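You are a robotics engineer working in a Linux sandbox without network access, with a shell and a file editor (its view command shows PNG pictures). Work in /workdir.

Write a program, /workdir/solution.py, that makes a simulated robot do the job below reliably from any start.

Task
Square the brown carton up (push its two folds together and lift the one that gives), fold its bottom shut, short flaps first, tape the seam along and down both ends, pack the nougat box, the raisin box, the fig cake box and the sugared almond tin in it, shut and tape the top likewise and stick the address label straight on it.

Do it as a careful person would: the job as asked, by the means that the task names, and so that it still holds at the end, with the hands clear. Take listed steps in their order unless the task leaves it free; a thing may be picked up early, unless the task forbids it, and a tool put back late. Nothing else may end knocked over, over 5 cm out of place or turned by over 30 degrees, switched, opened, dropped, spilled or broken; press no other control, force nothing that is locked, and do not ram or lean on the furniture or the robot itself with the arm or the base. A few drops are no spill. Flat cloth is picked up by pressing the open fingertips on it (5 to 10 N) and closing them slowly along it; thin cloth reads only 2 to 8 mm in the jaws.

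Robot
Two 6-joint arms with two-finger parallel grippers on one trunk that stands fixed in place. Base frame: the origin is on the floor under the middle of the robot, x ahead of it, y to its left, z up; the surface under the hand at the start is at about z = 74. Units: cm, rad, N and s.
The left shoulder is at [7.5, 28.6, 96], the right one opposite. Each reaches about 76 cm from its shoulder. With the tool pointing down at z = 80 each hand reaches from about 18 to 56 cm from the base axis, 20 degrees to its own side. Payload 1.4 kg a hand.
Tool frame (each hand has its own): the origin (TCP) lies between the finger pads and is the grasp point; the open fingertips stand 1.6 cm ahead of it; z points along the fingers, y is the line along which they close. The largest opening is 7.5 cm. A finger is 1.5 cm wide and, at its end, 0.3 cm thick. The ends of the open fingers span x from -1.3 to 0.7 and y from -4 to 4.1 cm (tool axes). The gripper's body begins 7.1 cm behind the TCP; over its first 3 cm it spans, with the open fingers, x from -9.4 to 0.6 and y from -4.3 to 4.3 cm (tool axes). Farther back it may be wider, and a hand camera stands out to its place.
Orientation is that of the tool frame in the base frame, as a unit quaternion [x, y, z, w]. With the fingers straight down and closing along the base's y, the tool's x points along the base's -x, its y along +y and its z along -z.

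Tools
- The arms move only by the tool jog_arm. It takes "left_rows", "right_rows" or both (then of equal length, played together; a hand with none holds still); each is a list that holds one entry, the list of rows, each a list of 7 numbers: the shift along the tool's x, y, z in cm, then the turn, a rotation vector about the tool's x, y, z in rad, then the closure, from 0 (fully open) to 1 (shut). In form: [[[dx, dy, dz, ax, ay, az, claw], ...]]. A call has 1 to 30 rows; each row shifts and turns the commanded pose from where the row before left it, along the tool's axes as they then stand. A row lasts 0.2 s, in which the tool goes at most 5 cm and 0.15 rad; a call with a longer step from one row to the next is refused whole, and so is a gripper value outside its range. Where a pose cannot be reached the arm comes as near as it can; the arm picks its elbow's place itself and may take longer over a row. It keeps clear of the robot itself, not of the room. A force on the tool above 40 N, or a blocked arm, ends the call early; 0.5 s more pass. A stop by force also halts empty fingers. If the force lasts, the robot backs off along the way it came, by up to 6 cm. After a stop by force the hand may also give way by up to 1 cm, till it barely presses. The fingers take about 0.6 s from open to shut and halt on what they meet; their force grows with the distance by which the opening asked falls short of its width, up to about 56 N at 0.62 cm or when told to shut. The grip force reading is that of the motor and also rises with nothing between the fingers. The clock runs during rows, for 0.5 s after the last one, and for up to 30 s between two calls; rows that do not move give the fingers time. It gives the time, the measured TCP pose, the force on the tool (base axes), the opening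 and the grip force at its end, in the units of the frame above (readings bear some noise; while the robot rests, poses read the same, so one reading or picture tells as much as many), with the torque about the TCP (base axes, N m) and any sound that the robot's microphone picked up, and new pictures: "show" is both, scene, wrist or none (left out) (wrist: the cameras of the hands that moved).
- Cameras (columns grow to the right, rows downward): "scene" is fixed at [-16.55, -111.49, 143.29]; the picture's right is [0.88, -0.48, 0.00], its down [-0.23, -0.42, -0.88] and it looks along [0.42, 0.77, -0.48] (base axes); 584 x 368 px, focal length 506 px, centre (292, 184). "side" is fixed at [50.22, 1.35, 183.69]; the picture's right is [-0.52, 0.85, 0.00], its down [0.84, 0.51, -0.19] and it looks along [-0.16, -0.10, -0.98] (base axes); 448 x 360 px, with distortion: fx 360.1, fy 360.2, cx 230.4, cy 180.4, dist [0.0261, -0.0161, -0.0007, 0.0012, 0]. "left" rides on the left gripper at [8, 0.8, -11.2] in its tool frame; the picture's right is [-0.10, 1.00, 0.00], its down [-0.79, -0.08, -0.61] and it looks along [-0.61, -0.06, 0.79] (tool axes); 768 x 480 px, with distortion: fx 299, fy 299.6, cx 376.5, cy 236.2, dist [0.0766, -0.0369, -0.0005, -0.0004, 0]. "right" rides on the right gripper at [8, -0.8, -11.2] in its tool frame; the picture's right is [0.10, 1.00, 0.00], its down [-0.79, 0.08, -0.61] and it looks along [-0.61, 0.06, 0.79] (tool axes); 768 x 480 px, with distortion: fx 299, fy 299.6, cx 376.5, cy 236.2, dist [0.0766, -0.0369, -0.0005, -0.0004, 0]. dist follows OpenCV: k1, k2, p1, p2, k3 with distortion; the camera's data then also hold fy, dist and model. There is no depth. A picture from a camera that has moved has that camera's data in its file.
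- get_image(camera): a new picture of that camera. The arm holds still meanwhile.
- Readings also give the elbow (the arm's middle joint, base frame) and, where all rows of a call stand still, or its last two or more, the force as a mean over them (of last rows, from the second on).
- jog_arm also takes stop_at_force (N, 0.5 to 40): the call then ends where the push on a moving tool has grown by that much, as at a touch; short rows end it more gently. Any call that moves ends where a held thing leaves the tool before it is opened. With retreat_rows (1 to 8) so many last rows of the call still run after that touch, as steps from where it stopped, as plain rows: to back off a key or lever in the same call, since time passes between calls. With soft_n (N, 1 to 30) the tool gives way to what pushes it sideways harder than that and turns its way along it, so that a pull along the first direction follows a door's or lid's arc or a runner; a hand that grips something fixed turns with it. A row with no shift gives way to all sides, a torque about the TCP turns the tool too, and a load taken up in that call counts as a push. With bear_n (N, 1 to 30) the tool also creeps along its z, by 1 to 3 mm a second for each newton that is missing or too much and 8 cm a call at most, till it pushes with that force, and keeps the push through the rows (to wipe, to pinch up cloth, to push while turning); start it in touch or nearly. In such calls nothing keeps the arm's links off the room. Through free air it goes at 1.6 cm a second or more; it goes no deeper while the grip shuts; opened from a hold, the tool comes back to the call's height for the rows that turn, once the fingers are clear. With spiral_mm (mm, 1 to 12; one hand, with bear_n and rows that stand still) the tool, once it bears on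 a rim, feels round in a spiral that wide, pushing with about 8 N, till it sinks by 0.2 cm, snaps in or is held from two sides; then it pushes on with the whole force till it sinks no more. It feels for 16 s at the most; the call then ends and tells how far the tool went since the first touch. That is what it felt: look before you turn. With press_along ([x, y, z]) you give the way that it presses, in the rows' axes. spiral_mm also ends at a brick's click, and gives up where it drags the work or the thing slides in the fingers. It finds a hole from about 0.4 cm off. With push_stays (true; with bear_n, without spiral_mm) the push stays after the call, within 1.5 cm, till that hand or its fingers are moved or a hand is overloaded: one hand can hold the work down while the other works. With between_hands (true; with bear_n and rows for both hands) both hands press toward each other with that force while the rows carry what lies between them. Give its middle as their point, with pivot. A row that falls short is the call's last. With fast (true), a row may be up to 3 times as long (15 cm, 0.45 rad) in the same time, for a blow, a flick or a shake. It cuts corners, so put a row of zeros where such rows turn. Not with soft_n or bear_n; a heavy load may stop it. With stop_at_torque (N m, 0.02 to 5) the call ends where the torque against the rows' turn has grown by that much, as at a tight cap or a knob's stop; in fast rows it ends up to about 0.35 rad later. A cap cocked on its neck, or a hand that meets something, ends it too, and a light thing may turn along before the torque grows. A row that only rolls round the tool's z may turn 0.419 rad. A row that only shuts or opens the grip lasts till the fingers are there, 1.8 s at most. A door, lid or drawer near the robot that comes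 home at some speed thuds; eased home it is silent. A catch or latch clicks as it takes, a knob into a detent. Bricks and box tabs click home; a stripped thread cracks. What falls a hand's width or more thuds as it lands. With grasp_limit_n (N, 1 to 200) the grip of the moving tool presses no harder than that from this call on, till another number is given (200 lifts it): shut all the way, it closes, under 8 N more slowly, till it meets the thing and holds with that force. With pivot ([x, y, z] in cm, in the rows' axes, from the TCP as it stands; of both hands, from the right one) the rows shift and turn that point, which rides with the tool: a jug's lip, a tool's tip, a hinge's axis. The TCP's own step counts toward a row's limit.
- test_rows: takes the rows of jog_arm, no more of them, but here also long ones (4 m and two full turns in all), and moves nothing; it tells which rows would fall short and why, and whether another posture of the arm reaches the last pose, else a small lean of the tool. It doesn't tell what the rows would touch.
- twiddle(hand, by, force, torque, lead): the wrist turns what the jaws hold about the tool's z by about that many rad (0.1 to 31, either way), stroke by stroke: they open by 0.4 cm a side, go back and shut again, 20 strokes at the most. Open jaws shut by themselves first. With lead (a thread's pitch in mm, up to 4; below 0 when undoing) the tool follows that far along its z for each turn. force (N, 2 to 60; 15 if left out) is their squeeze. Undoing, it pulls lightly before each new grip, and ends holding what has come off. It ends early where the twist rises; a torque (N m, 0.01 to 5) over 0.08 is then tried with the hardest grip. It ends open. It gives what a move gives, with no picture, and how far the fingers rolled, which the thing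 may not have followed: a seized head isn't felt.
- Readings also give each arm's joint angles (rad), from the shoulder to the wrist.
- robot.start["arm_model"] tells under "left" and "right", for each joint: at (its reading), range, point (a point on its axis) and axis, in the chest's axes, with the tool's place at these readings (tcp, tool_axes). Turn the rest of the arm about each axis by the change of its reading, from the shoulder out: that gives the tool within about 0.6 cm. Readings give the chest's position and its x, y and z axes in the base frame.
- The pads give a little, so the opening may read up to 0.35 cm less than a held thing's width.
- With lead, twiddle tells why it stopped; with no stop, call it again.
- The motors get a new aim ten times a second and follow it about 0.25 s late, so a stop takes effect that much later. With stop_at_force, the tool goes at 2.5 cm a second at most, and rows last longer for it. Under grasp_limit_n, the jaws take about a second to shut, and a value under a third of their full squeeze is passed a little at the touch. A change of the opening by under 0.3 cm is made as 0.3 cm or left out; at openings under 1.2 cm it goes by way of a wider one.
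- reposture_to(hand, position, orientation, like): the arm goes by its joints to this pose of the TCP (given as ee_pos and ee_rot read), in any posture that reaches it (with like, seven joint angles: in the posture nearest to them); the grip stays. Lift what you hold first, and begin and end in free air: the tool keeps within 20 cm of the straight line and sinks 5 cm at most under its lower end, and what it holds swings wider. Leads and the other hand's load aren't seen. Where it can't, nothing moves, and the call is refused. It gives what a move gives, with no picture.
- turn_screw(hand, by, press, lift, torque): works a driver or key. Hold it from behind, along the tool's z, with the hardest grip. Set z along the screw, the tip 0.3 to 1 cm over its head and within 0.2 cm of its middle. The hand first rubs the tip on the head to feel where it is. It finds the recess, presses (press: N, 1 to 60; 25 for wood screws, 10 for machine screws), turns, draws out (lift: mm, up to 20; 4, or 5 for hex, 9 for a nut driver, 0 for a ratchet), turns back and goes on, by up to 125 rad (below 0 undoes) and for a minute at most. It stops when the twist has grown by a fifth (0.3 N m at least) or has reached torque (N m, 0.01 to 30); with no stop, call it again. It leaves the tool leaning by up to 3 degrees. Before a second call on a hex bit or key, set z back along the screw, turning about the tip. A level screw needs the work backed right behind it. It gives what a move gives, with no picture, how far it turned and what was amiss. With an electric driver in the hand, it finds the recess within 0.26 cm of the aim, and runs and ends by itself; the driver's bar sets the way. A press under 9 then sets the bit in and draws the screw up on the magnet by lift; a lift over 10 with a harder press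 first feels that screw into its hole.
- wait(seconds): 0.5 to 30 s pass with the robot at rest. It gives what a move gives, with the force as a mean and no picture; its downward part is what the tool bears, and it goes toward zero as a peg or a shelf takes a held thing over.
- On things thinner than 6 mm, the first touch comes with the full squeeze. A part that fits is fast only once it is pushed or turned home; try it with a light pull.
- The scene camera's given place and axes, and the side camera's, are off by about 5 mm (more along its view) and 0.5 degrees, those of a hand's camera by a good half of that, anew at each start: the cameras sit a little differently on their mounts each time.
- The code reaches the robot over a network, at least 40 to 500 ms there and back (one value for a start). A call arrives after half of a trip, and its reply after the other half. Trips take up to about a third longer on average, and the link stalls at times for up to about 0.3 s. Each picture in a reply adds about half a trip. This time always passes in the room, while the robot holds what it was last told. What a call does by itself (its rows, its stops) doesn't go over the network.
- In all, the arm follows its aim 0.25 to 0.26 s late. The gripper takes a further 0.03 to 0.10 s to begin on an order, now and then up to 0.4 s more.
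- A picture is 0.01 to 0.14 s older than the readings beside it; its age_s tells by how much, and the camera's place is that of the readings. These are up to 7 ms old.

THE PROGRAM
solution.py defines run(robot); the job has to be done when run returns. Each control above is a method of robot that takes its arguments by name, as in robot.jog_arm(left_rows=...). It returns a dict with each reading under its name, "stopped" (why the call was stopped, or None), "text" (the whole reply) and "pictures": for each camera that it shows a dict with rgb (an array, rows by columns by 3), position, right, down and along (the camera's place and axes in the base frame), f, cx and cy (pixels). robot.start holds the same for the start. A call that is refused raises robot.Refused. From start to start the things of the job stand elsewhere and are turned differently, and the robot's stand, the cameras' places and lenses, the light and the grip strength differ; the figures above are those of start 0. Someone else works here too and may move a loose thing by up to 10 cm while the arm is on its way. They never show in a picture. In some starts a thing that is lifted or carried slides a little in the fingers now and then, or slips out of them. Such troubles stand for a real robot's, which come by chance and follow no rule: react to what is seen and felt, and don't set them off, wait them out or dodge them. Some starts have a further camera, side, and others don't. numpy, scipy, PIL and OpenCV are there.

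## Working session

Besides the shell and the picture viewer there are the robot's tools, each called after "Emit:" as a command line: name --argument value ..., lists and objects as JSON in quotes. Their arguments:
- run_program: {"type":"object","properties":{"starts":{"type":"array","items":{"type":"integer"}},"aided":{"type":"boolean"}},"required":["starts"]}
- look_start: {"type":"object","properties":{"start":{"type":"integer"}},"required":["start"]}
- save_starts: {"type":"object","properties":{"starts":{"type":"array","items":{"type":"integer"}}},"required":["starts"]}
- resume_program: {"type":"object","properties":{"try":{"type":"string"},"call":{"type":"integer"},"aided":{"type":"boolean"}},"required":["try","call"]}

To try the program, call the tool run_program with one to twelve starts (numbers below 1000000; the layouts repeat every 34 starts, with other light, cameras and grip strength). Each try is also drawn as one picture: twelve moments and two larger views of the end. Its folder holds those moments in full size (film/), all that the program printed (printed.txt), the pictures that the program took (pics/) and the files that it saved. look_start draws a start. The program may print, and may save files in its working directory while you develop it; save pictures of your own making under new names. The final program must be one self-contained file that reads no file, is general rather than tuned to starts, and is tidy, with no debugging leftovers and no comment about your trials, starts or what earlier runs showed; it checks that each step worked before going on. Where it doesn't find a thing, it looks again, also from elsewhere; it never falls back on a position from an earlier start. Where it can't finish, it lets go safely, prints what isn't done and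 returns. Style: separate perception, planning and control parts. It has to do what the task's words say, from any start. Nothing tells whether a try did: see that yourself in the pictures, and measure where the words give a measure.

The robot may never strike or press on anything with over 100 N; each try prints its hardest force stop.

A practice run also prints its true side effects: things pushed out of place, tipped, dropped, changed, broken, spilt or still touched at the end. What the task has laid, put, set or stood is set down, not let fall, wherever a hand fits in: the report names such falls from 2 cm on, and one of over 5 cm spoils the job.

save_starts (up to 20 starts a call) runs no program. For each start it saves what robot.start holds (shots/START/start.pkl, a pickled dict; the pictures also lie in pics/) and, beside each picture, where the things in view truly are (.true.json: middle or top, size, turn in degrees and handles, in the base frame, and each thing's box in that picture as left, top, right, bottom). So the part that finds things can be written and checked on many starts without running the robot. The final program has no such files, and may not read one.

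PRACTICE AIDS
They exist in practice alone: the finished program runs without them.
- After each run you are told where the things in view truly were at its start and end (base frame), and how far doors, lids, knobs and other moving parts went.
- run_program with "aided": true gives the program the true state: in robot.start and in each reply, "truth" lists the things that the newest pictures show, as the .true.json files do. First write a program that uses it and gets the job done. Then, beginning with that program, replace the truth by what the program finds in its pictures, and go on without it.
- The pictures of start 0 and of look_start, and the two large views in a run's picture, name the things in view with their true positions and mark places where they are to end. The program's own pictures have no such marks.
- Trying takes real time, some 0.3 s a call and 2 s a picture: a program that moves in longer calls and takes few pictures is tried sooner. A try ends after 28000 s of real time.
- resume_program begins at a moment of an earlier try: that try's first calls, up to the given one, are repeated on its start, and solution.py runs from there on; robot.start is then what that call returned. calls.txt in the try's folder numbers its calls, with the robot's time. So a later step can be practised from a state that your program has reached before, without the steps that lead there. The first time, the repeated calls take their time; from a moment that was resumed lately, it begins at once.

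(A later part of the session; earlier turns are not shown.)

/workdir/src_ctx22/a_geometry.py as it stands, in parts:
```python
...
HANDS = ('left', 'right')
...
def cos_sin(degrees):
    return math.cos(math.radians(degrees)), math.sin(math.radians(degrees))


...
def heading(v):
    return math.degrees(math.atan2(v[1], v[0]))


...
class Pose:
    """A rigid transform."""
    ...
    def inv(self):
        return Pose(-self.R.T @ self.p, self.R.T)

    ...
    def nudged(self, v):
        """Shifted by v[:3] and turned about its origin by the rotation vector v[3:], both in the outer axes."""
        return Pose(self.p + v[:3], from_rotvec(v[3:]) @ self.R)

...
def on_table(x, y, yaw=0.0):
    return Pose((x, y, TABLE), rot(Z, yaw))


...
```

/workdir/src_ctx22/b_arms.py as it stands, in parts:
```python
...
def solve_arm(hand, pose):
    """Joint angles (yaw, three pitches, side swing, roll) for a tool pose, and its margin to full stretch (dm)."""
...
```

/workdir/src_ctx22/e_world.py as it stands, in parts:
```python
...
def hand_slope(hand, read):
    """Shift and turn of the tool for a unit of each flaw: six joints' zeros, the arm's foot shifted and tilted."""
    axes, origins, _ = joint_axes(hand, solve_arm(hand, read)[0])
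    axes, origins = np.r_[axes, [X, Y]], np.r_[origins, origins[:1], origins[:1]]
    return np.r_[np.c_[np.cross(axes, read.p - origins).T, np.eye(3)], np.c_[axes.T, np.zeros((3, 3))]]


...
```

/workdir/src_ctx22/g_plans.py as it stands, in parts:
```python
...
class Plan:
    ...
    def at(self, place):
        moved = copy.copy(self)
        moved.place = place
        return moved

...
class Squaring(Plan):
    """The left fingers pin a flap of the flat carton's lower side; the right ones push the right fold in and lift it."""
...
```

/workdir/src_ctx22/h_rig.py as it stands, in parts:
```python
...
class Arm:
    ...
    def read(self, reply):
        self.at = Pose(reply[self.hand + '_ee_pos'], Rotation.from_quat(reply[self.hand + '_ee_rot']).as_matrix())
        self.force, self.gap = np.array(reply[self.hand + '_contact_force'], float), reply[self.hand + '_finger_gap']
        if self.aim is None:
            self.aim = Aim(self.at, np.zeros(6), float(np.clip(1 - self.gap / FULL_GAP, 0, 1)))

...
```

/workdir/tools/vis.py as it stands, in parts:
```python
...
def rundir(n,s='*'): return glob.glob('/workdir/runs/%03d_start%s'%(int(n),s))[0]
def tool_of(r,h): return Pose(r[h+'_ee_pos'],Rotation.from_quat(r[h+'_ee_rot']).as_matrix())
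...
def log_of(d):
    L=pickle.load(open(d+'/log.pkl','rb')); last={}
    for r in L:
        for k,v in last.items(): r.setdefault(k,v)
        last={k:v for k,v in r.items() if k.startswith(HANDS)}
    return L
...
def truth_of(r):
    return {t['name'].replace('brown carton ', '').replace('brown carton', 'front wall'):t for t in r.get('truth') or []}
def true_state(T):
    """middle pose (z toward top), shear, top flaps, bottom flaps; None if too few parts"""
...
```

```bash
cd /workdir && cat tools/pins.py; echo ------; cat tools/crack.py; echo ------; cat tools/calls.py; echo -----; cat tools/vis.py | head -80
```

```text
exec(open('/workdir/tools/vis.py').read())
np.set_printoptions(precision=2)
for a in sys.argv[1:]:
    d=rundir(*a.split('_')); L=[r for r in log_of(d) if r['name']=='jog_arm']
    groups=[]
    for r in L:
        if not r['where'].startswith('crack'): continue
        st=true_state(truth_of(r))
        if not st: continue
        M=st[0]; sh=st[1]; F=on_table(*M.p[:2],heading(M.R[:,2]))@Pose((0,-(7.5-7.5*cos_sin(sh)[1]),0))
        p={h:F.inv()@(tool_of(r,h).nudged(hand_slope(h,tool_of(r,h))@r['flaws'][h])@Squaring.LOWER_TIP) for h in HANDS}
        hs=''.join(h[0] for h in HANDS if h+'_rows' in r['args'])
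        if hs=='lr': groups.append([])
        if groups: groups[-1].append((r,F,sh,p,hs))
    for g in groups:
        left=[x for x in g[1:] if x[4]=='l' and x[0]['call']<min([y[0]['call'] for y in g if y[4]=='r']+[1e9])]
        if len(left)<3: continue
        k=max(range(len(left)-1),key=lambda i:left[i][0]['left_contact_force'][2]-0.01*i)
        F0=g[0][1]; t=left[k]; pin=left[-1]
        print('%s #%d table z%.2f F%.0f x%.1f| skim'%(a,t[0]['call'],t[3]['left'][2],t[0]['left_contact_force'][2],t[3]['left'][0]),' '.join('%.2f'%(x[3]['left'][2]-t[3]['left'][2]) for x in left[k+1:-1]),'x%.2f dyaw %.1f'%(left[-2][3]['left'][0],(F0.inv()@left[-2][1]).yaw))
        print('     pin x%.2f dz%.2f F%s dyaw %.1f'%(pin[3]['left'][0],pin[3]['left'][2]-t[3]['left'][2],np.round(pin[0]['left_contact_force']),(F0.inv()@pin[1]).yaw),end=' ')
        for r,F,sh,p,hs in [x for x in g if x[4]=='r'][-4:]:
            m=pin[1].inv()@F; print('| sh%.0f d(%.1f %.1f %.0f) Lz%.2f'%(sh,*m.p[:2],m.yaw,p['left'][2]-t[3]['left'][2]),end=' ')
        print()
------
exec(open('/workdir/tools/vis.py').read())
d=rundir(*sys.argv[1].split('_')); L=log_of(d); np.set_printoptions(precision=2)
for r in L:
    if int(sys.argv[2])<=r['call']<=int(sys.argv[3]) and r['name']!='get_image' and 'crack' in r['where']:
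        T=truth_of(r); st=true_state(T); o=''
        if st: M=st[0]; F=on_table(*M.p[:2],heading(M.R[:,2])); o=' c%s y%.1f sh%.0f'%(M.p[:2],F.yaw,st[1])
        for h,own in (('left',Squaring.LOWER_TIP),('right',Squaring.LOWER_TIP)):
            if h+'_rows' in r['args']:
                t=tool_of(r,h); t=t.nudged(hand_slope(h,t)@r['flaws'][h]); o=' %s%s F%s'%(h[0],F.inv()@(t@own)-Z*0,np.round(r[h+'_contact_force']).astype(int))+o
        print(r['call'],o.replace('[ ','[').replace('  ',' '))
------
# calls.py run a b [hand]: the log between two calls
exec(open('/workdir/tools/vis.py').read())
d=rundir(*sys.argv[1].split('_')); L=log_of(d); hs=[h for h in HANDS if len(sys.argv)<5 or h[0] in sys.argv[4]]
np.set_printoptions(precision=1)
for r in L:
    if int(sys.argv[2])<=r['call']<=int(sys.argv[3]) and r['name']!='get_image':
        o=[]
        for h in hs:
            if h+'_rows' in r['args'] or len(hs)==1:
                t=tool_of(r,h); t=t.nudged(hand_slope(h,t)@r['flaws'][h])
                o.append('%s tip%s e%s F%s g%.1f'%(h[0],t@TIP-Z*74,r['err'][h],np.round(r[h+'_contact_force']).astype(int),r[h+'_finger_gap']))
        print(r['call'],' '.join(w for w in r['where'].split()[:2]),' '.join(o).replace('[ ','[').replace('  ',' ').replace('. ',' '),r.get('heard') or '')
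-----
import sys,json,glob,pickle,time,os
os.environ.setdefault('OPENBLAS_NUM_THREADS','1')
for _f in sorted(glob.glob('/workdir/src/[a-z]_*.py')): exec(compile(open(_f).read(),_f,'exec'))
np.set_printoptions(precision=2,suppress=True,linewidth=200)
def rundir(n,s='*'): return glob.glob('/workdir/runs/%03d_start%s'%(int(n),s))[0]
def tool_of(r,h): return Pose(r[h+'_ee_pos'],Rotation.from_quat(r[h+'_ee_rot']).as_matrix())
def load(path,reply):
    p=json.load(open(path+'.json')); p['rgb']=cv2.imread(path+'.png')[:,:,::-1].copy()
    v=View(path.split('_')[-1],p); v.rgb=p['rgb']; v.tool=tool_of(reply,v.name) if v.name in HANDS else None
    v.arms=[b for h in HANDS for b in arm_blocks(h,tool_of(reply,h),reply[h+'_finger_gap'])]
    return v
def things(s):
    T={}
    for f in [f for k in range(s%34,1000,34) for f in glob.glob('/workdir/shots/%d/pics/*.true.json'%k)]:
        j=json.load(open(f))
        for t in (j if isinstance(j,list) else j['things']): T[t['name']]=t
    return T
def draw(view,e,found=None,scale=1,hid=True):
    im=cv2.resize(view.rgb[:,:,::-1],None,fx=scale,fy=scale,interpolation=cv2.INTER_CUBIC)
    if hid:
        g=np.stack(np.meshgrid(np.arange(im.shape[1]),np.arange(im.shape[0])),-1)/scale
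        m=view.hidden(g,np.median(e.distance) if len(e.distance) else 200); im[m,0]=np.minimum(im[m,0].astype(int)+70,255)
    for i,(u,a,o) in enumerate(zip(e.uv,e.along,e.outer)):
        f=1 if found is None else found[i]
        col=((0,255,0) if o else (255,255,0)) if f>0.35 else ((0,0,255) if o else (255,0,255))
        cv2.line(im,*[tuple((((u+k*a+0.5)*scale-0.5)*16).round().astype(int).tolist()) for k in (-.3,.3)],col,1,cv2.LINE_AA,4)
    return im
def sheet(ims,cols,s=1,path='/workdir/view/a.png'):
    w,h=int(ims[0].shape[1]*s),int(ims[0].shape[0]*s)
    ims=[cv2.resize(i,(w,h),interpolation=cv2.INTER_AREA) for i in ims]
    while len(ims)%cols: ims.append(ims[0]*0)
    cv2.imwrite(path,np.vstack([np.hstack(ims[i:i+cols]) for i in range(0,len(ims),cols)]))
def text(im,s): cv2.putText(im,s,(4,20),0,.7,(0,255,255),2); return im
def log_of(d):
    L=pickle.load(open(d+'/log.pkl','rb')); last={}
    for r in L:
        for k,v in last.items(): r.setdefault(k,v)
        last={k:v for k,v in r.items() if k.startswith(HANDS)}
    return L
def start_views(s):
    r=pickle.load(open('/workdir/shots/%d/start.pkl'%s,'rb')); V={}
    for n,p in r['pictures'].items():
        v=V[n]=View(n,p); v.tool=tool_of(r,n) if n in HANDS else None; v.rgb=p['rgb']; v.arms=[b for h in HANDS for b in arm_blocks(h,tool_of(r,h),r[h+'_finger_gap'])]
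    return r,V
def true_flat(T):
    t=T['brown carton back wall']; return on_table(*t['centre'][:2],heading(-np.array(t['axis'])))@Pose((0,4,0))
def true_blocks(T):
    b=lying_carton(true_flat(T)@Pose(Y*3.5))
    if 'address label' in T: t=T['address label']; b+=feeder_blocks(on_table(*t['centre'][:2],t['yaw']+90))
    for n in GOODS:
        if n in T: b+=GOODS[n](on_table(*T[n]['centre'][:2],T[n]['yaw']))
    return b
def truth_of(r):
    return {t['name'].replace('brown carton ', '').replace('brown carton', 'front wall'):t for t in r.get('truth') or []}
def true_state(T):
    """middle pose (z toward top), shear, top flaps, bottom flaps; None if too few parts"""
    th=next((T[k]['now'] for k in ('left wall','right wall') if k in T),None)
    if th is None: return None
    cs=cos_sin; d=vec(-cs(th)[0],cs(th)[1],0); n=vec(cs(th)[1],cs(th)[0],0)
    mid={'front':(vec(0,-7.5,0),-Y),'back':(vec(0,-7.5,0)+15*d,Y),'left':(vec(11,-7.5,0)+7.5*d,n),'right':(vec(-11,-7.5,0)+7.5*d,-n)}
    a,b=[],[]
    for w,(c,out) in mid.items():
        if w+' wall' in T: a.append(c); b.append(T[w+' wall']['centre'])
        for end,sg in (('bottom',-1),('top',1)):
            t=T.get('%s %s flap'%(w,end))
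            if t:
                co,si=cs(t['now']); a.append(c+Z*sg*((4.8 if w in('front','back') else 4.4)+3.75*co)-out*3.75*si); b.append(t['centre'])
    if len(a)<4: return None
    a,b=np.array(a),np.array(b,float); R=Rotation.align_vectors(b-b.mean(0),a-a.mean(0))[0].as_matrix(); K=Pose(b.mean(0)-R@a.mean(0),R)
    fl=lambda end:np.array([T.get('%s %s flap'%(w,end),{}).get('now',np.nan) for w in ('left','back','right','front')])
    return K@Pose((-7.5*cs(th)[0],-7.5+7.5*cs(th)[1],0)),90-th,fl('top'),fl('bottom')
def upright(st):
    """x,y,yaw,shear,upper flaps; height; lower flaps"""
    M,sh,top,bot=st
    if M.R[2,2]>0.97: return np.r_[M.p[:2],M.yaw,sh,top],M.p[2]-74,bot
    if M.R[2,2]<-0.97: return np.r_[M.p[:2],M.yaw,-sh,bot[[0,3,2,1]]],M.p[2]-74,top[[0,3,2,1]]

def oracle(s,goods=True):
    """a world with the true layout"""
    S=pickle.load(open('/workdir/tools/surv_s.pkl','rb'))[s%34]; T=things(s); W=World()
```

```bash
cd /workdir && sed -n 215,262p src/g_plans.py; python3 tools/pins.py 121_68 121_53 121_21 121_22 121_61 121_45 121_39 121_12 121_13 121_15 121_17 121_18 2>&1 | cut -c1-230
```

```text
        return self.place @ Pose((-HEIGHT / 2, -3.5, 0))

    def follow(self, world):
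        super().follow(world)
        self.opened = 90 - next(iter(world.rest('carton')), 88)

    def rim(self, x, z):
        """The open jaws' lower finger, which is thin enough for the rim that the lower flap shows beyond the upper one."""
        return self.fold @ tip_at((x, 20, z), rot(Y, -self.rim_tilt) @ down(90), self.RIM_TIP)

    def pin(self, x, z):
        return self.fold @ tip_at((x, 9, z), rot(Y, -self.pin_tilt) @ down(-90), self.LEFT_TIP)

    def raising(self, table, own, angle, force, flat):
        """That point of the right hand with the wall raised so far; flat is the y and z at which it meets the flat fold."""
        inward, across, radius, lean, x = (np.interp(angle, table[:, 0], column) for column in table.T[1:])
        c, s = cos_sin(angle)
        pose = self.fold @ tip_at((x, flat[0] + 15.2 - radius * c, flat[1] + radius * s), rot(X, lean) @ down(0, self.lift_tilt), own)
        return Push(pose, force * self.fold.R @ (vec(0, s, c) * across + vec(0, c, -s) * inward), own)

    def crack(self, angle, force=0.0, flat=(-15.3, 0.3)):
        """The pad of the open jaws' lower finger on the fold."""
        return self.raising(self.CRACK, self.LOWER_TIP, angle, force, flat)

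    def lift(self, angle, force=1.0, flat=(-15.3, 0.3)):
        """The shut fingers under the wall."""
        return self.raising(self.LIFT, self.RIGHT_TIP, angle, force, flat)

    def under(self, angle):
        """The shut fingers beside the wall that stands so far up."""
        return self.lift(max(min(angle, 87) - 9, 5), 0, (-17.2, 0.3))

    def stances(self):
        pinned = Push(self.pin(-6, 0.7), -9 * Z, self.LEFT_TIP)
        sequel = Upending(start=self.fold @ Pose((HEIGHT / 2 + 0.8, LENGTH / 2, 0)), left_tilt=self.left_tilt, right_tilt=self.right_tilt)
        return [dict(left=self.rim(-9.5, 0.2), right=self.crack(0, 0, (-17.5, 0.3))), dict(left=self.rim(-7, 0.2), right=self.crack(56, 1)),
                dict(left=self.pin(-9, 1.5), right=self.under(22)), *sequel.first_stances(),
                *(dict(left=pinned, right=self.lift(angle)) for angle in (25, 45, 87, 138))]

    def footprints(self):
        return [footprint(self.place @ Pose((0.2, 3.9, 0)), 23, 42.8), footprint(self.fold @ Pose((-9, 12, 0)), 3, 8)]


class Upending(Plan):
    """Both hands pinch the side flaps of the lying carton (at start, x away from its mouth) and roll it onto its far end."""
    FREE = dict(left_tilt=(69, 3), right_tilt=(69, 3), left_retilt=(60, 6), right_retilt=(60, 4), bow_x=(0, 3), bow_y=(0, 3))
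    HALF, DEPTH, GRIP, LEAN, TURN = SHORT_WALL, 22.3, 6.2, 0, -90
    OPENING = 3.4
```

```bash
cd /workdir && cat > tools/pins.py <<'EOF'
# pins.py RUN...: each try at pinning the rim and feeling the fold, in the true carton's frame
exec(open('/workdir/tools/vis.py').read())
np.set_printoptions(precision=2)
for a in sys.argv[1:]:
    d=rundir(*a.split('_')); L=[r for r in log_of(d) if r['name']=='jog_arm']
    groups=[]
    for r in L:
        w=r['where']
        if 'approach' in w or not any(k in w for k in ('crack','pin_rim')): continue
        st=true_state(truth_of(r))
        if not st: continue
        M=st[0]; sh=st[1]; F=on_table(*M.p[:2],heading(M.R[:,2]))@Pose((0,-(7.5-7.5*cos_sin(sh)[1]),0))
        p={h:F.inv()@(tool_of(r,h).nudged(hand_slope(h,tool_of(r,h))@r['flaws'][h])@(Squaring.RIM_TIP if h=='left' else Squaring.LOWER_TIP)) for h in HANDS}
        hs=''.join(h[0] for h in HANDS if h+'_rows' in r['args'])
        if hs=='lr': groups.append([])
        if groups: groups[-1].append((r,F,sh,p,hs))
    for g in groups:
        F0=g[0][1]; pr=[x for x in g if x[0]['where'].startswith('press')]
        sk=[x for x in g if x[4]=='l' and x[0]['where'].startswith('pin_rim')]
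        if len(pr)<2: continue
        z0=pr[1][3]['left'][2]
        f=lambda x:'x%.2f z%.2f F%s'%(x[3]['left'][0],x[3]['left'][2]-z0,np.round(x[1].R.T@x[0]['left_contact_force'])[[0,2]].astype(int))
        dm=lambda x:'d(%.1f %.1f %.0f)'%(*(F0.inv()@x[1]).p[:2],(F0.inv()@x[1]).yaw)
        print('%s #%d at(%.0f %.0f %.0f) y%.1f z0 %.2f table %s, %s | skim'%(a,g[0][0]['call'],*F0.p[:2],F0.yaw,pr[0][3]['left'][1],z0,f(pr[0]),f(pr[1])),' '.join('%.1f/%.2f'%(x[3]['left'][0],x[3]['left'][2]-z0) for x in sk[-5:]),dm(sk[-1]) if sk else '')
        if len(pr)>2: print('      pin',', '.join(f(x)+' '+dm(x) for x in pr[2:]))
        rt=[x for x in g if x[4]=='r']
        if rt: print('      right',' '.join('%.1f/%.2f'%(x[3]['right'][1],x[3]['right'][2]) for x in rt[-9:]),dm(rt[-1]),'sh%.0f'%rt[-1][2],'L',f(rt[-1]))
EOF
python3 tools/pins.py 121_68 121_53 121_21 2>&1 | cut -c1-230
```

```text
121_68 #130 at(48 -25 -21) y16.6 z0 -0.37 table x-15.05 z0.19 F[-2  7], x-15.23 z0.00 F[-5 15] | skim -13.4/0.53 -13.2/0.56 -12.9/0.69 -12.6/0.89 -12.2/1.14 d(0.0 -0.0 -0)
      pin x-11.78 z0.89 F[-3 10] d(0.2 -0.2 -1), x-11.91 z0.85 F[1 7] d(0.2 -0.2 -1)
121_68 #173 at(48 -25 -22) y16.5 z0 -0.35 table x-15.15 z0.21 F[-4  9], x-15.34 z0.00 F[-4 14] | skim -13.3/0.78 -13.0/1.01 -12.7/0.80 -12.3/0.73 -12.1/0.67 d(0.0 -0.0 -0)
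      pin x-12.31 z0.41 F[-4  9] d(0.5 -0.3 -2), x-11.99 z1.29 F[-1  0] d(0.6 -0.3 -3)
121_68 #241 at(48 -24 -21) y16.6 z0 -0.40 table x-15.06 z0.15 F[-1  6], x-15.23 z0.00 F[-1 11] | skim -13.2/0.63 -12.9/0.69 -12.7/0.55 -12.4/0.58 -12.3/0.66 d(0.2 -0.1 -1)
      pin x-12.30 z0.42 F[-4 12] d(0.5 -0.4 -2), x-12.88 z0.13 F[4 5] d(0.5 -0.4 -2)
      right -19.1/0.39 -18.8/0.41 -18.5/0.57 -18.1/0.49 -18.1/0.45 -18.1/0.39 -18.1/0.42 -18.1/0.39 -18.1/0.46 d(0.4 0.5 -3) sh88 L x-13.13 z0.13 F[3 5]
121_68 #305 at(49 -24 -24) y16.5 z0 -0.40 table x-15.14 z0.18 F[0 5], x-15.28 z0.00 F[-4 12] | skim -13.3/0.50 -12.9/0.70 -12.7/0.54 -12.4/0.58 -12.4/0.56 d(0.1 -0.1 -0)
      pin x-12.24 z0.44 F[-6 10] d(0.6 -0.5 -1), x-12.47 z0.43 F[2 7] d(0.6 -0.5 -1)
      right -19.0/0.28 -18.7/0.29 -18.3/0.46 -18.1/0.45 -18.2/0.51 -18.2/0.56 -18.2/0.57 -18.2/0.56 -18.2/0.55 d(0.4 0.7 -1) sh88 L x-12.70 z0.14 F[0 7]
121_68 #391 at(48 -24 -21) y16.5 z0 -0.42 table x-14.96 z0.15 F[-2  7], x-15.11 z0.00 F[ 0 10] | skim -13.7/0.50 -13.4/0.62 -12.9/0.91 -12.5/1.19 -12.3/0.62 d(-0.0 0.0 0)
      pin x-12.30 z0.43 F[-5  9] d(0.3 -0.3 -2), x-12.51 z0.38 F[1 7] d(0.3 -0.3 -2)
      right -19.1/0.17 -18.9/0.25 -18.6/0.39 -18.3/0.49 -18.1/0.52 -18.1/0.43 -18.1/0.38 -18.1/0.41 -18.1/0.39 d(0.8 0.6 -4) sh88 L x-14.04 z0.11 F[2 4]
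121_68 #478 at(48 -24 -21) y16.6 z0 -0.44 table x-15.14 z0.14 F[-2  8], x-15.30 z0.00 F[-1 12] | skim -13.2/0.68 -12.9/0.62 -12.7/0.62 -12.5/0.56 -12.3/0.70 d(0.1 -0.0 -0)
      pin x-12.29 z0.41 F[-6 10] d(0.5 -0.3 -2), x-12.90 z0.10 F[2 6] d(0.5 -0.3 -1)
121_68 #521 at(49 -24 -22) y16.4 z0 -0.43 table x-15.17 z0.18 F[0 5], x-15.26 z0.00 F[-3 13] | skim -13.0/0.81 -12.9/0.66 -12.6/0.71 -12.3/0.79 -12.1/0.71 d(0.0 0.0 -0)
      pin x-12.27 z0.45 F[-4  9] d(0.4 -0.3 -2), x-12.90 z0.12 F[0 8] d(0.4 -0.3 -2)
      right -19.1/0.26 -18.7/0.40 -18.5/0.45 -18.2/0.49 -18.2/0.42 -18.2/0.43 -18.2/0.42 -18.2/0.40 -18.1/0.37 d(0.6 0.6 -3) sh88 L x-13.46 z0.14 F[3 4]
121_68 #608 at(48 -24 -21) y16.5 z0 -0.48 table x-15.20 z0.14 F[-2  7], x-15.32 z0.00 F[-3 11] | skim -13.4/0.78 -13.0/1.01 -12.8/0.88 -12.4/0.82 -12.2/0.81 d(0.0 -0.0 -0)
      pin x-12.30 z0.47 F[-5 10] d(0.4 -0.3 -2), x-12.88 z0.15 F[0 7] d(0.4 -0.3 -2)
      right -19.0/0.38 -18.8/0.49 -18.5/0.52 -18.2/0.50 -18.2/0.41 -18.2/0.34 -18.2/0.33 -18.2/0.39 -18.2/0.47 d(0.7 0.5 -4) sh88 L x-13.79 z0.16 F[3 4]
121_53 #136 at(51 -31 -20) y16.9 z0 0.77 table x-14.24 z-0.73 F[-3  9], x-13.67 z0.00 F[ 1 -1] | skim  
121_53 #162 at(51 -31 -20) y16.9 z0 0.68 table x-14.33 z-0.68 F[-6 10], x-13.88 z0.00 F[0 0] | skim  
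121_53 #188 at(51 -31 -20) y16.9 z0 0.63 table x-14.27 z-0.62 F[-4  8], x-13.86 z0.00 F[0 0] | skim  
121_53 #214 at(51 -31 -20) y16.9 z0 0.62 table x-14.19 z-0.62 F[-1  6], x-13.65 z0.00 F[0 0] | skim  
121_53 #240 at(51 -31 -20) y16.8 z0 0.67 table x-14.17 z-0.65 F[-1  6], x-13.62 z0.00 F[0 0] | skim  
121_53 #266 at(51 -31 -20) y16.9 z0 0.63 table x-14.28 z-0.68 F[-5  9], x-13.83 z0.00 F[0 0] | skim  
121_53 #292 at(51 -31 -20) y16.9 z0 -0.11 table x-14.26 z0.08 F[-4  9], x-14.36 z0.00 F[-1 10] | skim -12.4/0.77 -12.1/0.64 -11.8/0.72 -11.6/0.73 -11.3/0.70 d(0.0 0.0 -0)
      pin x-11.43 z0.41 F[-5  9] d(0.4 -0.3 -2), x-11.21 z1.25 F[0 0] d(0.7 -0.4 -2)
121_53 #361 at(51 -31 -20) y17.1 z0 -0.19 table x-14.08 z0.11 F[-4  9], x-14.20 z0.00 F[-2 10] | skim -12.4/0.75 -12.1/0.70 -11.9/0.66 -11.5/0.74 -11.4/0.77 d(0.1 0.0 -0)
      pin x-11.52 z0.43 F[-5 11] d(0.5 -0.3 -2), x-11.26 z1.30 F[0 0] d(0.7 -0.4 -2)
121_21 #112 at(50 -11 -8) y16.5 z0 -0.39 table x-14.56 z0.28 F[-3  7], x-14.70 z0.00 F[-4 14] | skim -13.4/0.80 -13.1/0.90 -12.6/1.09 -12.2/1.25 -11.6/1.41 d(0.0 0.0 -0)
      pin x-11.74 z0.95 F[-3 11] d(0.3 -0.8 -3), x-11.90 z0.83 F[2 6] d(0.3 -0.7 -2)
121_21 #154 at(50 -12 -10) y16.6 z0 -0.30 table x-14.63 z0.21 F[-4 10], x-14.76 z0.00 F[-3 14] | skim -14.6/0.64 -14.7/0.34 -14.6/0.34 -14.6/0.34 -14.6/0.33 d(0.0 0.0 0)
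      pin x-13.37 z0.16 F[-4 10] d(0.0 0.0 -0), x-13.52 z-0.00 F[-5 13] d(0.0 0.0 -0)
121_21 #189 at(50 -12 -10) y16.8 z0 -0.32 table x-14.73 z0.22 F[-4 10], x-14.91 z0.00 F[-7 16] | skim -13.3/0.79 -13.0/0.87 -12.6/1.03 -12.2/1.24 -11.7/1.44 d(0.0 0.0 -0)
      pin x-11.88 z0.95 F[-3  9] d(0.4 -0.9 -3), x-12.04 z0.84 F[3 6] d(0.2 -0.7 -3)
121_21 #232 at(50 -12 -13) y16.6 z0 -0.29 table x-14.79 z0.18 F[-3  8], x-14.90 z0.00 F[-5 15] | skim -14.6/0.32 -14.5/0.29 -14.6/0.32 -14.0/0.63 -14.0/0.31 d(0.0 -0.0 -0)
      pin x-13.92 z0.06 F[-15  20] d(0.0 -0.0 -0), x-14.08 z-0.04 F[-12  19] d(0.0 -0.0 -0)
121_21 #268 at(50 -12 -13) y16.7 z0 -0.31 table x-14.78 z0.20 F[-4 10], x-14.94 z0.00 F[-7 17] | skim -13.4/0.65 -13.2/0.78 -12.8/1.00 -12.3/1.26 -11.8/1.34 d(0.0 -0.0 -0)
      pin x-11.85 z0.90 F[-4 10] d(0.3 -0.7 -3), x-11.97 z0.78 F[2 6] d(0.2 -0.5 -2)
121_21 #310 at(50 -13 -15) y16.8 z0 -0.28 table x-14.94 z0.17 F[-4  8], x-15.09 z0.00 F[-7 19] | skim -13.1/0.64 -12.7/0.79 -12.4/0.75 -12.2/0.67 -12.1/0.67 d(0.2 -0.1 -1)
      pin x-12.30 z0.42 F[-4 11] d(0.7 -0.5 -3), x-12.88 z0.06 F[-1  9] d(0.6 -0.5 -3)
121_21 #353 at(51 -14 -18) y16.7 z0 -0.30 table x-14.91 z0.19 F[-3  8], x-15.05 z0.00 F[-7 17] | skim -12.9/0.88 -12.6/0.71 -12.3/0.73 -12.1/0.70 -12.1/0.71 d(0.1 -0.0 -1)
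      pin x-12.33 z0.45 F[-4 10] d(0.5 -0.4 -3), x-12.57 z0.39 F[1 9] d(0.5 -0.4 -3)
      right -19.1/0.10 -18.8/-0.03 -18.5/-0.03 -18.3/-0.02 -17.9/0.05 -17.8/0.07 -17.8/0.05 -17.8/0.06 -17.8/0.09 d(0.7 0.4 -5) sh88 L x-13.43 z0.15 F[2 7]
121_21 #419 at(52 -13 -23) y16.6 z0 -0.27 table x-14.86 z0.13 F[-4  9], x-14.99 z0.00 F[-7 17] | skim -12.8/0.68 -12.5/0.67 -12.2/0.69 -12.2/0.71 -12.2/0.69 d(0.2 -0.1 -1)
      pin x-12.37 z0.43 F[-6 10] d(0.6 -0.4 -4), x-12.50 z0.39 F[3 6] d(0.6 -0.3 -4)
      right -18.0/0.17 -17.9/0.15 -17.8/0.13 -17.8/0.03 -17.7/0.03 -17.6/0.20 -14.2/9.64 -11.0/12.20 -19.6/6.49 d(0.4 -0.0 -4) sh70 L x-12.47 z0.39 F[1 6]
```

```bash
cd /workdir && python3 tools/pins.py 121_22 121_61 121_45 121_39 121_12 121_13 121_15 121_17 121_18 2>&1 | cut -c1-230; python3 tools/calls.py 121_53 134 140 l | cut -c1-200;  python3 tools/calls.py 121_68 258 283 | cut -c1-200
```

```text
121_22 #91 at(51 -11 -5) y16.5 z0 -0.27 table x-14.25 z0.20 F[-1  6], x-14.47 z0.00 F[-3 13] | skim -12.8/0.56 -12.6/0.58 -12.3/0.67 -12.1/0.73 -11.7/0.88 d(0.0 -0.0 -0)
      pin x-11.18 z0.90 F[-3  9] d(0.3 -0.2 -1), x-11.33 z0.73 F[0 7] d(0.3 -0.2 -1)
121_22 #134 at(52 -11 -6) y16.5 z0 -0.27 table x-14.22 z0.22 F[-2  6], x-14.34 z0.00 F[0 9] | skim -12.6/0.29 -12.6/0.29 -12.5/0.29 -12.1/0.38 -12.1/0.40 d(0.1 0.1 -1)
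      pin x-11.92 z0.52 F[-2  6] d(0.4 -0.2 -2), x-11.96 z0.37 F[-2 10] d(0.4 -0.2 -2)
      right -18.6/0.05 -18.4/0.07 -18.1/0.18 -17.9/0.17 -17.9/0.18 -17.8/0.23 -14.8/9.49 -11.4/12.43 -19.6/6.59 d(0.6 -0.0 -1) sh71 L x-11.96 z0.38 F[-1 10]
121_61 #129 at(53 -28 -18) y16.0 z0 -0.21 table x-13.97 z0.08 F[-7 12], x-14.09 z0.00 F[-3 11] | skim -12.1/0.84 -11.8/0.88 -11.5/0.87 -11.4/0.77 -11.4/0.83 d(0.1 0.0 -1)
      pin x-11.60 z0.38 F[-4  9] d(0.6 -0.2 -2), x-11.64 z0.38 F[-1  8] d(0.6 -0.2 -2)
      right -18.9/0.33 -18.7/0.41 -18.5/0.44 -18.5/0.39 -18.4/0.35 -18.4/0.42 -13.9/9.98 -10.9/12.62 -20.0/6.85 d(0.6 -0.1 -2) sh88 L x-11.67 z0.43 F[0 7]
121_61 #209 at(53 -28 -20) y16.2 z0 -0.20 table x-14.17 z0.06 F[-4  9], x-14.31 z0.00 F[-4 10] | skim -12.3/0.79 -12.0/0.89 -11.7/0.77 -11.4/0.75 -11.4/0.72 d(0.0 -0.0 -0)
      pin x-11.60 z0.37 F[-5 10] d(0.7 -0.3 -0), x-11.63 z0.37 F[-2  9] d(0.7 -0.3 -0)
      right -19.2/0.38 -18.9/0.39 -18.6/0.50 -18.5/0.36 -18.4/0.34 -18.3/0.56 -15.2/9.54 -12.0/12.22 -20.1/6.75 d(0.8 -0.1 0) sh72 L x-11.63 z0.38 F[1 6]
121_45 #73 at(53 -20 -14) y16.5 z0 -0.18 table x-14.43 z0.12 F[-3  9], x-14.47 z0.00 F[-5 14] | skim -12.9/0.84 -12.5/0.87 -12.2/0.82 -12.0/0.87 -12.0/0.73 d(0.1 -0.0 -1)
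      pin x-12.16 z0.37 F[-5 10] d(0.5 -0.2 -2), x-12.24 z0.33 F[-4  9] d(0.5 -0.2 -2)
      right -18.5/0.44 -18.2/0.42 -18.2/0.39 -18.2/0.37 -18.1/0.35 -18.1/0.44 -15.1/9.54 -11.9/12.45 -19.8/6.65 d(0.8 0.1 -2) sh72 L x-12.18 z0.35 F[-2 10]
121_39 #92 at(53 -21 -11) y16.3 z0 -0.19 table x-14.07 z0.14 F[-2  7], x-14.13 z0.00 F[-6 14] | skim -12.4/0.80 -12.0/1.03 -11.7/0.86 -11.5/0.71 -11.5/0.66 d(0.1 0.0 -1)
      pin x-11.65 z0.39 F[-4 10] d(0.5 -0.1 -2), x-11.68 z0.35 F[-1  7] d(0.5 -0.1 -2)
      right -18.5/0.20 -18.2/0.19 -18.1/0.16 -18.1/0.12 -18.0/0.09 -18.0/0.30 -14.9/9.36 -11.6/11.95 -19.8/6.41 d(0.5 0.1 -2) sh71 L x-11.65 z0.38 F[0 7]
121_12 #115 at(51 -15 -10) y16.6 z0 -0.36 table x-14.37 z0.22 F[-2  8], x-14.53 z0.00 F[-4 13] | skim -12.7/0.92 -12.5/0.90 -12.1/0.87 -12.0/0.82 -12.0/0.77 d(0.1 -0.0 -1)
      pin x-12.13 z0.47 F[-4 10] d(0.5 -0.3 -3), x-12.23 z0.39 F[0 7] d(0.5 -0.3 -3)
      right -18.3/0.68 -18.1/0.63 -18.0/0.55 -18.0/0.44 -17.9/0.42 -17.9/0.50 -14.3/9.89 -11.2/12.39 -19.5/7.00 d(0.3 -0.4 -4) sh70 L x-12.24 z0.37 F[0 6]
121_13 #184 at(51 -15 -10) y16.4 z0 -0.27 table x-13.96 z0.22 F[-3  7], x-14.11 z0.00 F[-3 13] | skim -12.4/0.65 -12.1/0.74 -11.9/0.84 -11.9/0.96 -11.8/1.07 d(0.3 -0.0 -1)
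      pin x-12.06 z0.50 F[-2  7] d(0.7 -0.6 -4), x-12.16 z0.37 F[1 7] d(0.7 -0.6 -4)
      right -18.7/0.19 -18.4/0.37 -18.2/0.37 -18.2/0.31 -18.2/0.24 -18.1/0.36 -15.0/9.45 -11.7/12.02 -19.8/6.58 d(0.5 -0.6 -4) sh71 L x-12.21 z0.37 F[0 8]
121_15 #117 at(51 -23 -16) y15.8 z0 -0.34 table x-14.57 z0.16 F[-4  8], x-14.70 z0.00 F[-9 17] | skim -12.6/0.94 -12.3/1.11 -12.0/0.95 -11.6/0.95 -11.5/0.94 d(0.1 -0.1 -0)
      pin x-11.67 z0.39 F[-4  9] d(0.4 -0.4 -2), x-11.76 z0.36 F[1 5] d(0.4 -0.4 -2)
      right -19.3/0.19 -18.9/0.16 -18.8/0.13 -18.7/0.08 -18.7/0.10 -18.6/0.27 -15.8/9.37 -12.5/12.13 -20.5/6.53 d(0.5 -0.1 -2) sh73 L x-11.72 z0.37 F[1 6]
121_17 #140 at(51 -20 -14) y16.3 z0 -0.10 table x-13.88 z0.10 F[-5  8], x-14.00 z0.00 F[-1 10] | skim -12.0/0.96 -11.7/0.80 -11.4/0.78 -11.3/0.69 -11.4/0.69 d(0.1 0.1 -1)
      pin x-11.48 z0.36 F[-4 10] d(0.5 0.1 -3), x-11.60 z0.34 F[-1  7] d(0.5 0.1 -3)
      right -18.8/0.52 -18.5/0.47 -18.4/0.37 -18.3/0.29 -18.2/0.30 -18.2/0.45 -14.9/9.58 -11.7/12.21 -20.0/6.63 d(0.6 0.2 -2) sh71 L x-11.63 z0.33 F[1 6]
121_18 #133 at(52 -23 -16) y16.2 z0 0.12 table x-14.07 z0.08 F[-3  6], x-14.27 z0.00 F[2 5] | skim -12.6/0.90 -12.3/0.98 -12.0/0.75 -11.7/0.78 -11.6/0.84 d(0.1 -0.1 -1)
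      pin x-11.84 z0.30 F[-4 10] d(0.5 -0.5 -3), x-11.90 z0.27 F[1 6] d(0.5 -0.5 -3)
      right -18.8/0.52 -18.4/0.43 -18.2/0.39 -18.1/0.35 -18.1/0.34 -18.0/0.46 -15.3/9.65 -11.8/12.35 -20.0/6.81 d(0.6 -0.2 -2) sh73 L x-11.85 z0.34 F[1 6]
134 approach:2265 crack:2348 l tip[45 -11.1  5.3] e[0.2 -0.2 0.2] F[-1 1 0] g7.5 
135 approach:2265 crack:2348 l tip[45.3 -11.4  5.7] e[-0  0.1 -0.1] F[-1 1 0] g7.5 
136 crack:2349 square:2319 l tip[45.3 -11.4  4.2] e[-0.1 0.1 -0.1] F[-1 1 2] g7.5 
137 press:2330 pin_rim:2336 l tip[45.3 -11.4  3.1] e[-0.1 0.1 -0.1] F[-2 3 9] g7.4 
138 press:2333 pin_rim:2336 l tip[45.6 -11.8  3.9] e[0 0 0.] F[1 -1 -1] g7.5 
139 back_off:2227 insist:2206 l tip[45.2 -11.4  3.4] e[0.4 -0.5 1 ] F[1 -1 -1] g7.5 
140 back_off:2228 insist:2206 l tip[45.2 -11.4  3.4] e[0.4 -0.5 1 ] F[0 -1 -2] g7.5 
258 pin_rim:2338 crack:2350 l tip[44.4 -4.9 3.2] e[0.1 0.1 0 ] F[-1 1 0] g7.5 
259 pin_rim:2338 crack:2350 l tip[44.6 -5.1 3.3] e[0.1 0.2 0 ] F[-1 0 1] g7.5 
260 pin_rim:2338 crack:2350 l tip[45 -5.2 3.3] e[-0  0.2 -0.1] F[-1 1 1] g7.5 
261 press:2330 pin_rim:2339 l tip[45.6 -5.6 3.1] e[-0  0.3 -0.5] F[-3 2 12] g7.5 
262 press:2333 pin_rim:2339 l tip[45.1 -5.2 2.8] e[0.4 -0.1 0.3] F[3 -4 5] g7.5 
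263 crack:2351 square:2319 r tip[33.3 -36.2  3 ] e[0 -0.1 0.1] F[1 0 0] g7.5 
264 crack:2351 square:2319 r tip[33.2 -36.2  3 ] e[0 -0.1 0.1] F[0 0 -1] g7.5 
265 crack:2351 square:2319 r tip[33.3 -36.3  2.9] e[0 -0 -0.1] F[0 0 0] g7.5 
266 crack:2351 square:2319 r tip[33.2 -36.3  2.8] e[0.1 -0 -0.2] F[0 0 1] g7.5 
267 crack:2351 square:2319 r tip[33.3 -36.3  2.4] e[0 -0 -0.1] F[0 0 1] g7.5 
268 crack:2351 square:2319 r tip[33.3 -36.3  2.2] e[0 -0 -0.2] F[0 0 1] g7.5 
269 crack:2351 square:2319 r tip[33.3 -36.4  2 ] e[-0  0.1 -0.2] F[0 0 0] g7.5 
270 crack:2351 square:2319 r tip[33.4 -36.4  1.9] e[-0.1 0 -0.3] F[1 0 4] g7.5 
271 crack:2351 square:2319 r tip[33.6 -36.4  2.5] e[-0.3 0.1 -0.2] F[-1 0 1] g7.5 
272 crack:2351 square:2319 r tip[33.4 -36.2  2.2] e[-0.1 0.2 0 ] F[1 0 0] g7.5 
273 crack:2351 square:2319 r tip[33.5 -36  2.2] e[-0  0.3 0 ] F[0 0 1] g7.5 
274 crack:2351 square:2319 r tip[33.6 -35.7  2.2] e[0 0.2 0 ] F[0 0 1] g7.5 
275 crack:2351 square:2319 r tip[33.6 -35.4  2.2] e[0.1 0.2 0 ] F[1 0 -1] g7.5 
276 crack:2351 square:2319 r tip[33.8 -35.1  2.2] e[0.1 0.2 0 ] F[1 -1 0] g7.5 
277 crack:2351 square:2319 r tip[34 -34.8  2.3] e[-0  0.2 -0.1] F[1 -1 -1] g7.5 
278 crack:2351 square:2319 r tip[34 -34.5  2.2] e[0  0.1 -0 ] F[1 -1 -1] g7.5 
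279 crack:2351 square:2319 r tip[34.1 -34.4  2.2] e[0.1 0.3 -0 ] F[1 0 0] g7.5 
280 crack:2351 square:2319 r tip[34.1 -34.2  2.1] e[0.2 0.3 0.1] F[1 -2 -1] g7.5 
281 crack:2351 square:2319 r tip[34.1 -33.9  2.1] e[0.3 0.4 0.1] F[1 -1 0] g7.5 
282 crack:2351 square:2319 r tip[34.1 -33.5  2.1] e[0.4 0.3 0.1] F[1 -2 0] g7.5 
283 crack:2351 square:2319 r tip[34.1 -33.3  2.2] e[0.5 0.3 0 ] F[0 -2 0] g7.5 
```

```bash
cd /workdir && cat > /tmp/q1.py <<'EOF'
exec(open('/workdir/tools/vis.py').read())
np.set_printoptions(precision=3,linewidth=200)
d=rundir(*sys.argv[1].split('_')); L=log_of(d)
print([k for k in L[120].keys()])
q0=None
for r in L:
    if int(sys.argv[2])<=r['call']<=int(sys.argv[3]) and r['name']=='jog_arm' and 'left_rows' in r['args']:
        q=solve_arm('left',tool_of(r,'left'))[0]
        if q0 is None: q0=q
        print(r['call'],r['where'][:12],'dq',np.round((q-q0)*1000).astype(int),'e',np.round(r['err']['left'],2),'F',np.round(r['left_contact_force']),'z %.2f'%(tool_of(r,'left')@Squaring.RIM_TIP)[2])
EOF
python3 /tmp/q1.py 121_21 112 133; cat dev/*.py | grep -n "def _djog" -A28 | head -60
```

```text
['stopped', 'time', 'left_ee_pos', 'left_ee_rot', 'left_contact_force', 'left_torque', 'left_finger_gap', 'left_gripper_force', 'left_joint angles', 'left_elbow', 'right_ee_pos', 'right_ee_rot', 'right_contact_force', 'right_torque', 'right_finger_gap', 'right_gripper_force', 'right_joint angles', 'right_elbow', "left joints allow a turn about the tool's z of", 'chest position', 'chest axes', 'truth', 'call', 'name', 'args', 'where', 'real', 'err', 'flaws', 'left_mean force', 'right_mean force', "right joints allow a turn about the tool's z of"]
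112 crack:2349 s dq [0 0 0 0 0 0] e [-0.31  0.26 -0.42] F [0. 0. 1.] z 75.04
113 press:2330 p dq [ -3  69  -7 -49   7   2] e [-0.09  0.09  0.04] F [-3.  2.  7.] z 73.52
114 press:2333 p dq [  0  89   5 -89   5   0] e [ 0.03 -0.17  0.29] F [-4.  2. 14.] z 73.24
115 pin_rim:2337 dq [  2  16   5 -47   4   0] e [-0.26  0.21 -0.32] F [-0.  2. -1.] z 75.19
116 pin_rim:2338 dq [  1  16   6 -44   5  -1] e [-0.2   0.19 -0.28] F [-0. -1. -0.] z 75.15
117 pin_rim:2338 dq [  5  17  13 -58   1  -1] e [-0.16  0.06 -0.32] F [0. 0. 1.] z 75.19
118 pin_rim:2338 dq [  6  60  17 -93  -3  -2] e [ 0.2  -0.19  0.54] F [0. 0. 1.] z 74.11
119 pin_rim:2338 dq [  4  73  15 -92   0  -1] e [ 0.33 -0.3   0.75] F [-0.  0.  1.] z 73.67
120 pin_rim:2338 dq [  4  76  14 -95  -1  -3] e [ 0.34 -0.27  0.56] F [-4.  3.  6.] z 73.61
121 pin_rim:2338 dq [  5  78  11 -95  -1  -1] e [ 0.24 -0.23  0.65] F [-2.  1.  3.] z 73.63
122 pin_rim:2338 dq [ 11  79  -2 -95  -7  -6] e [ 0.1  -0.09  0.3 ] F [ 0.  1. -0.] z 73.81
123 pin_rim:2338 dq [ 16  74  -9 -66 -13  -8] e [ 0.35 -0.23  0.52] F [-3.  1.  2.] z 73.62
124 pin_rim:2338 dq [ 25  62 -16 -41 -18 -14] e [ 0.41 -0.43  0.43] F [-0.  0. -2.] z 73.72
125 pin_rim:2338 dq [ 31  51 -28 -21 -24 -21] e [ 0.32 -0.41  0.15] F [-1.  0. -1.] z 74.00
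126 pin_rim:2338 dq [ 34  51 -37 -12 -27 -21] e [ 0.42 -0.34  0.12] F [-1.  0. -1.] z 74.03
127 pin_rim:2338 dq [ 38  49 -45  -2 -31 -24] e [ 0.46 -0.36  0.03] F [-1.  1. -1.] z 74.12
128 pin_rim:2338 dq [ 44  50 -62   4 -35 -29] e [ 0.25 -0.23 -0.17] F [-1.  0. -0.] z 74.30
129 pin_rim:2338 dq [ 48  52 -71   3 -37 -32] e [ 0.19 -0.16 -0.35] F [-1.  0. -1.] z 74.47
130 pin_rim:2338 dq [ 54  56 -87   8 -40 -34] e [-0.03 -0.08 -0.52] F [-1. -0.  1.] z 74.62
131 press:2330 p dq [  66  103 -116  -35  -50  -44] e [-0.33  0.05 -0.74] F [-3.  2. 11.] z 74.17
132 press:2333 p dq [  67   84 -121   18  -56  -44] e [-0.11 -0.04  0.13] F [ 2. -1.  6.] z 74.05
133 back_off:222 dq [  71   66 -122   29  -63  -45] e [-0.21  0.07 -0.04] F [-0. -0. -1.] z 74.58
246:def _djog(self, *a):
247-    try: _jog(self, *a)
248-    finally: LOG[-1]['err'] = {h: a.error for h, a in self.arms.items()}
249-Rig.jog = _djog
250-_init = Rig.__init__
251-def _dinit(self, robot, world):
252-    if robot.start['time'] < 0.5: return _init(self, robot, world)
253-    self.robot, self.world, self.heard, self.arms = robot, world, '', {hand: Arm(hand) for hand in HANDS}
254-Rig.__init__ = _dinit
255-def true_state():
256-    """middle pose (z toward the top), shear, top flaps, bottom flaps of the newest truth; None if too few parts"""
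257-    T = {k: v for k, v in TRUTH.items() if v['call'] >= CALLS[0] - 3}
258-    th = next((T[k]['now'] for k in ('left wall', 'right wall') if k in T), None)
259-    if th is None: return None
260-    cs = cos_sin; d = vec(-cs(th)[0], cs(th)[1], 0); n = vec(cs(th)[1], cs(th)[0], 0); a, b = [], []
261-    for w, (c, out) in {'front': (vec(0, -7.5, 0), -Y), 'back': (vec(0, -7.5, 0) + 15 * d, Y), 'left': (vec(11, -7.5, 0) + 7.5 * d, n), 'right': (vec(-11, -7.5, 0) + 7.5 * d, -n)}.items():
262-        if w + ' wall' in T: a.append(c); b.append(T[w + ' wall']['centre'])
263-        for end, sg in (('bottom', -1), ('top', 1)):
264-            t = T.get('%s %s flap' % (w, end))
265-            if t: co, si = cs(t['now']); a.append(c + Z * sg * ((4.8 if w in ('front', 'back') else 4.4) + 3.75 * co) - out * 3.75 * si); b.append(t['centre'])
266-    if len(a) < 4: return None
267-    a, b = np.array(a), np.array(b, float); R = Rotation.align_vectors(b - b.mean(0), a - a.mean(0))[0].as_matrix(); K = Pose(b.mean(0) - R @ a.mean(0), R)
268-    fl = lambda end: np.array([T.get('%s %s flap' % (w, end), {}).get('now', np.nan) for w in ('left', 'back', 'right', 'front')])
269-    return K @ Pose((-7.5 * cs(th)[0], -7.5 + 7.5 * cs(th)[1], 0)), 90 - th, fl('top'), fl('bottom')
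270-def true_text(name='carton'):
271-    if name != 'carton':
272-        t = TRUTH.get({'gun': 'red tape gun', 'feeder': 'address label', 'label': 'address label'}.get(name, name))
273-        return '' if not t or t['call'] < CALLS[0] - 14 else 'TRUE %s y%s t%s' % (np.array(t['centre']), t.get('yaw'), t.get('tilt'))
274-    st = true_state()
```

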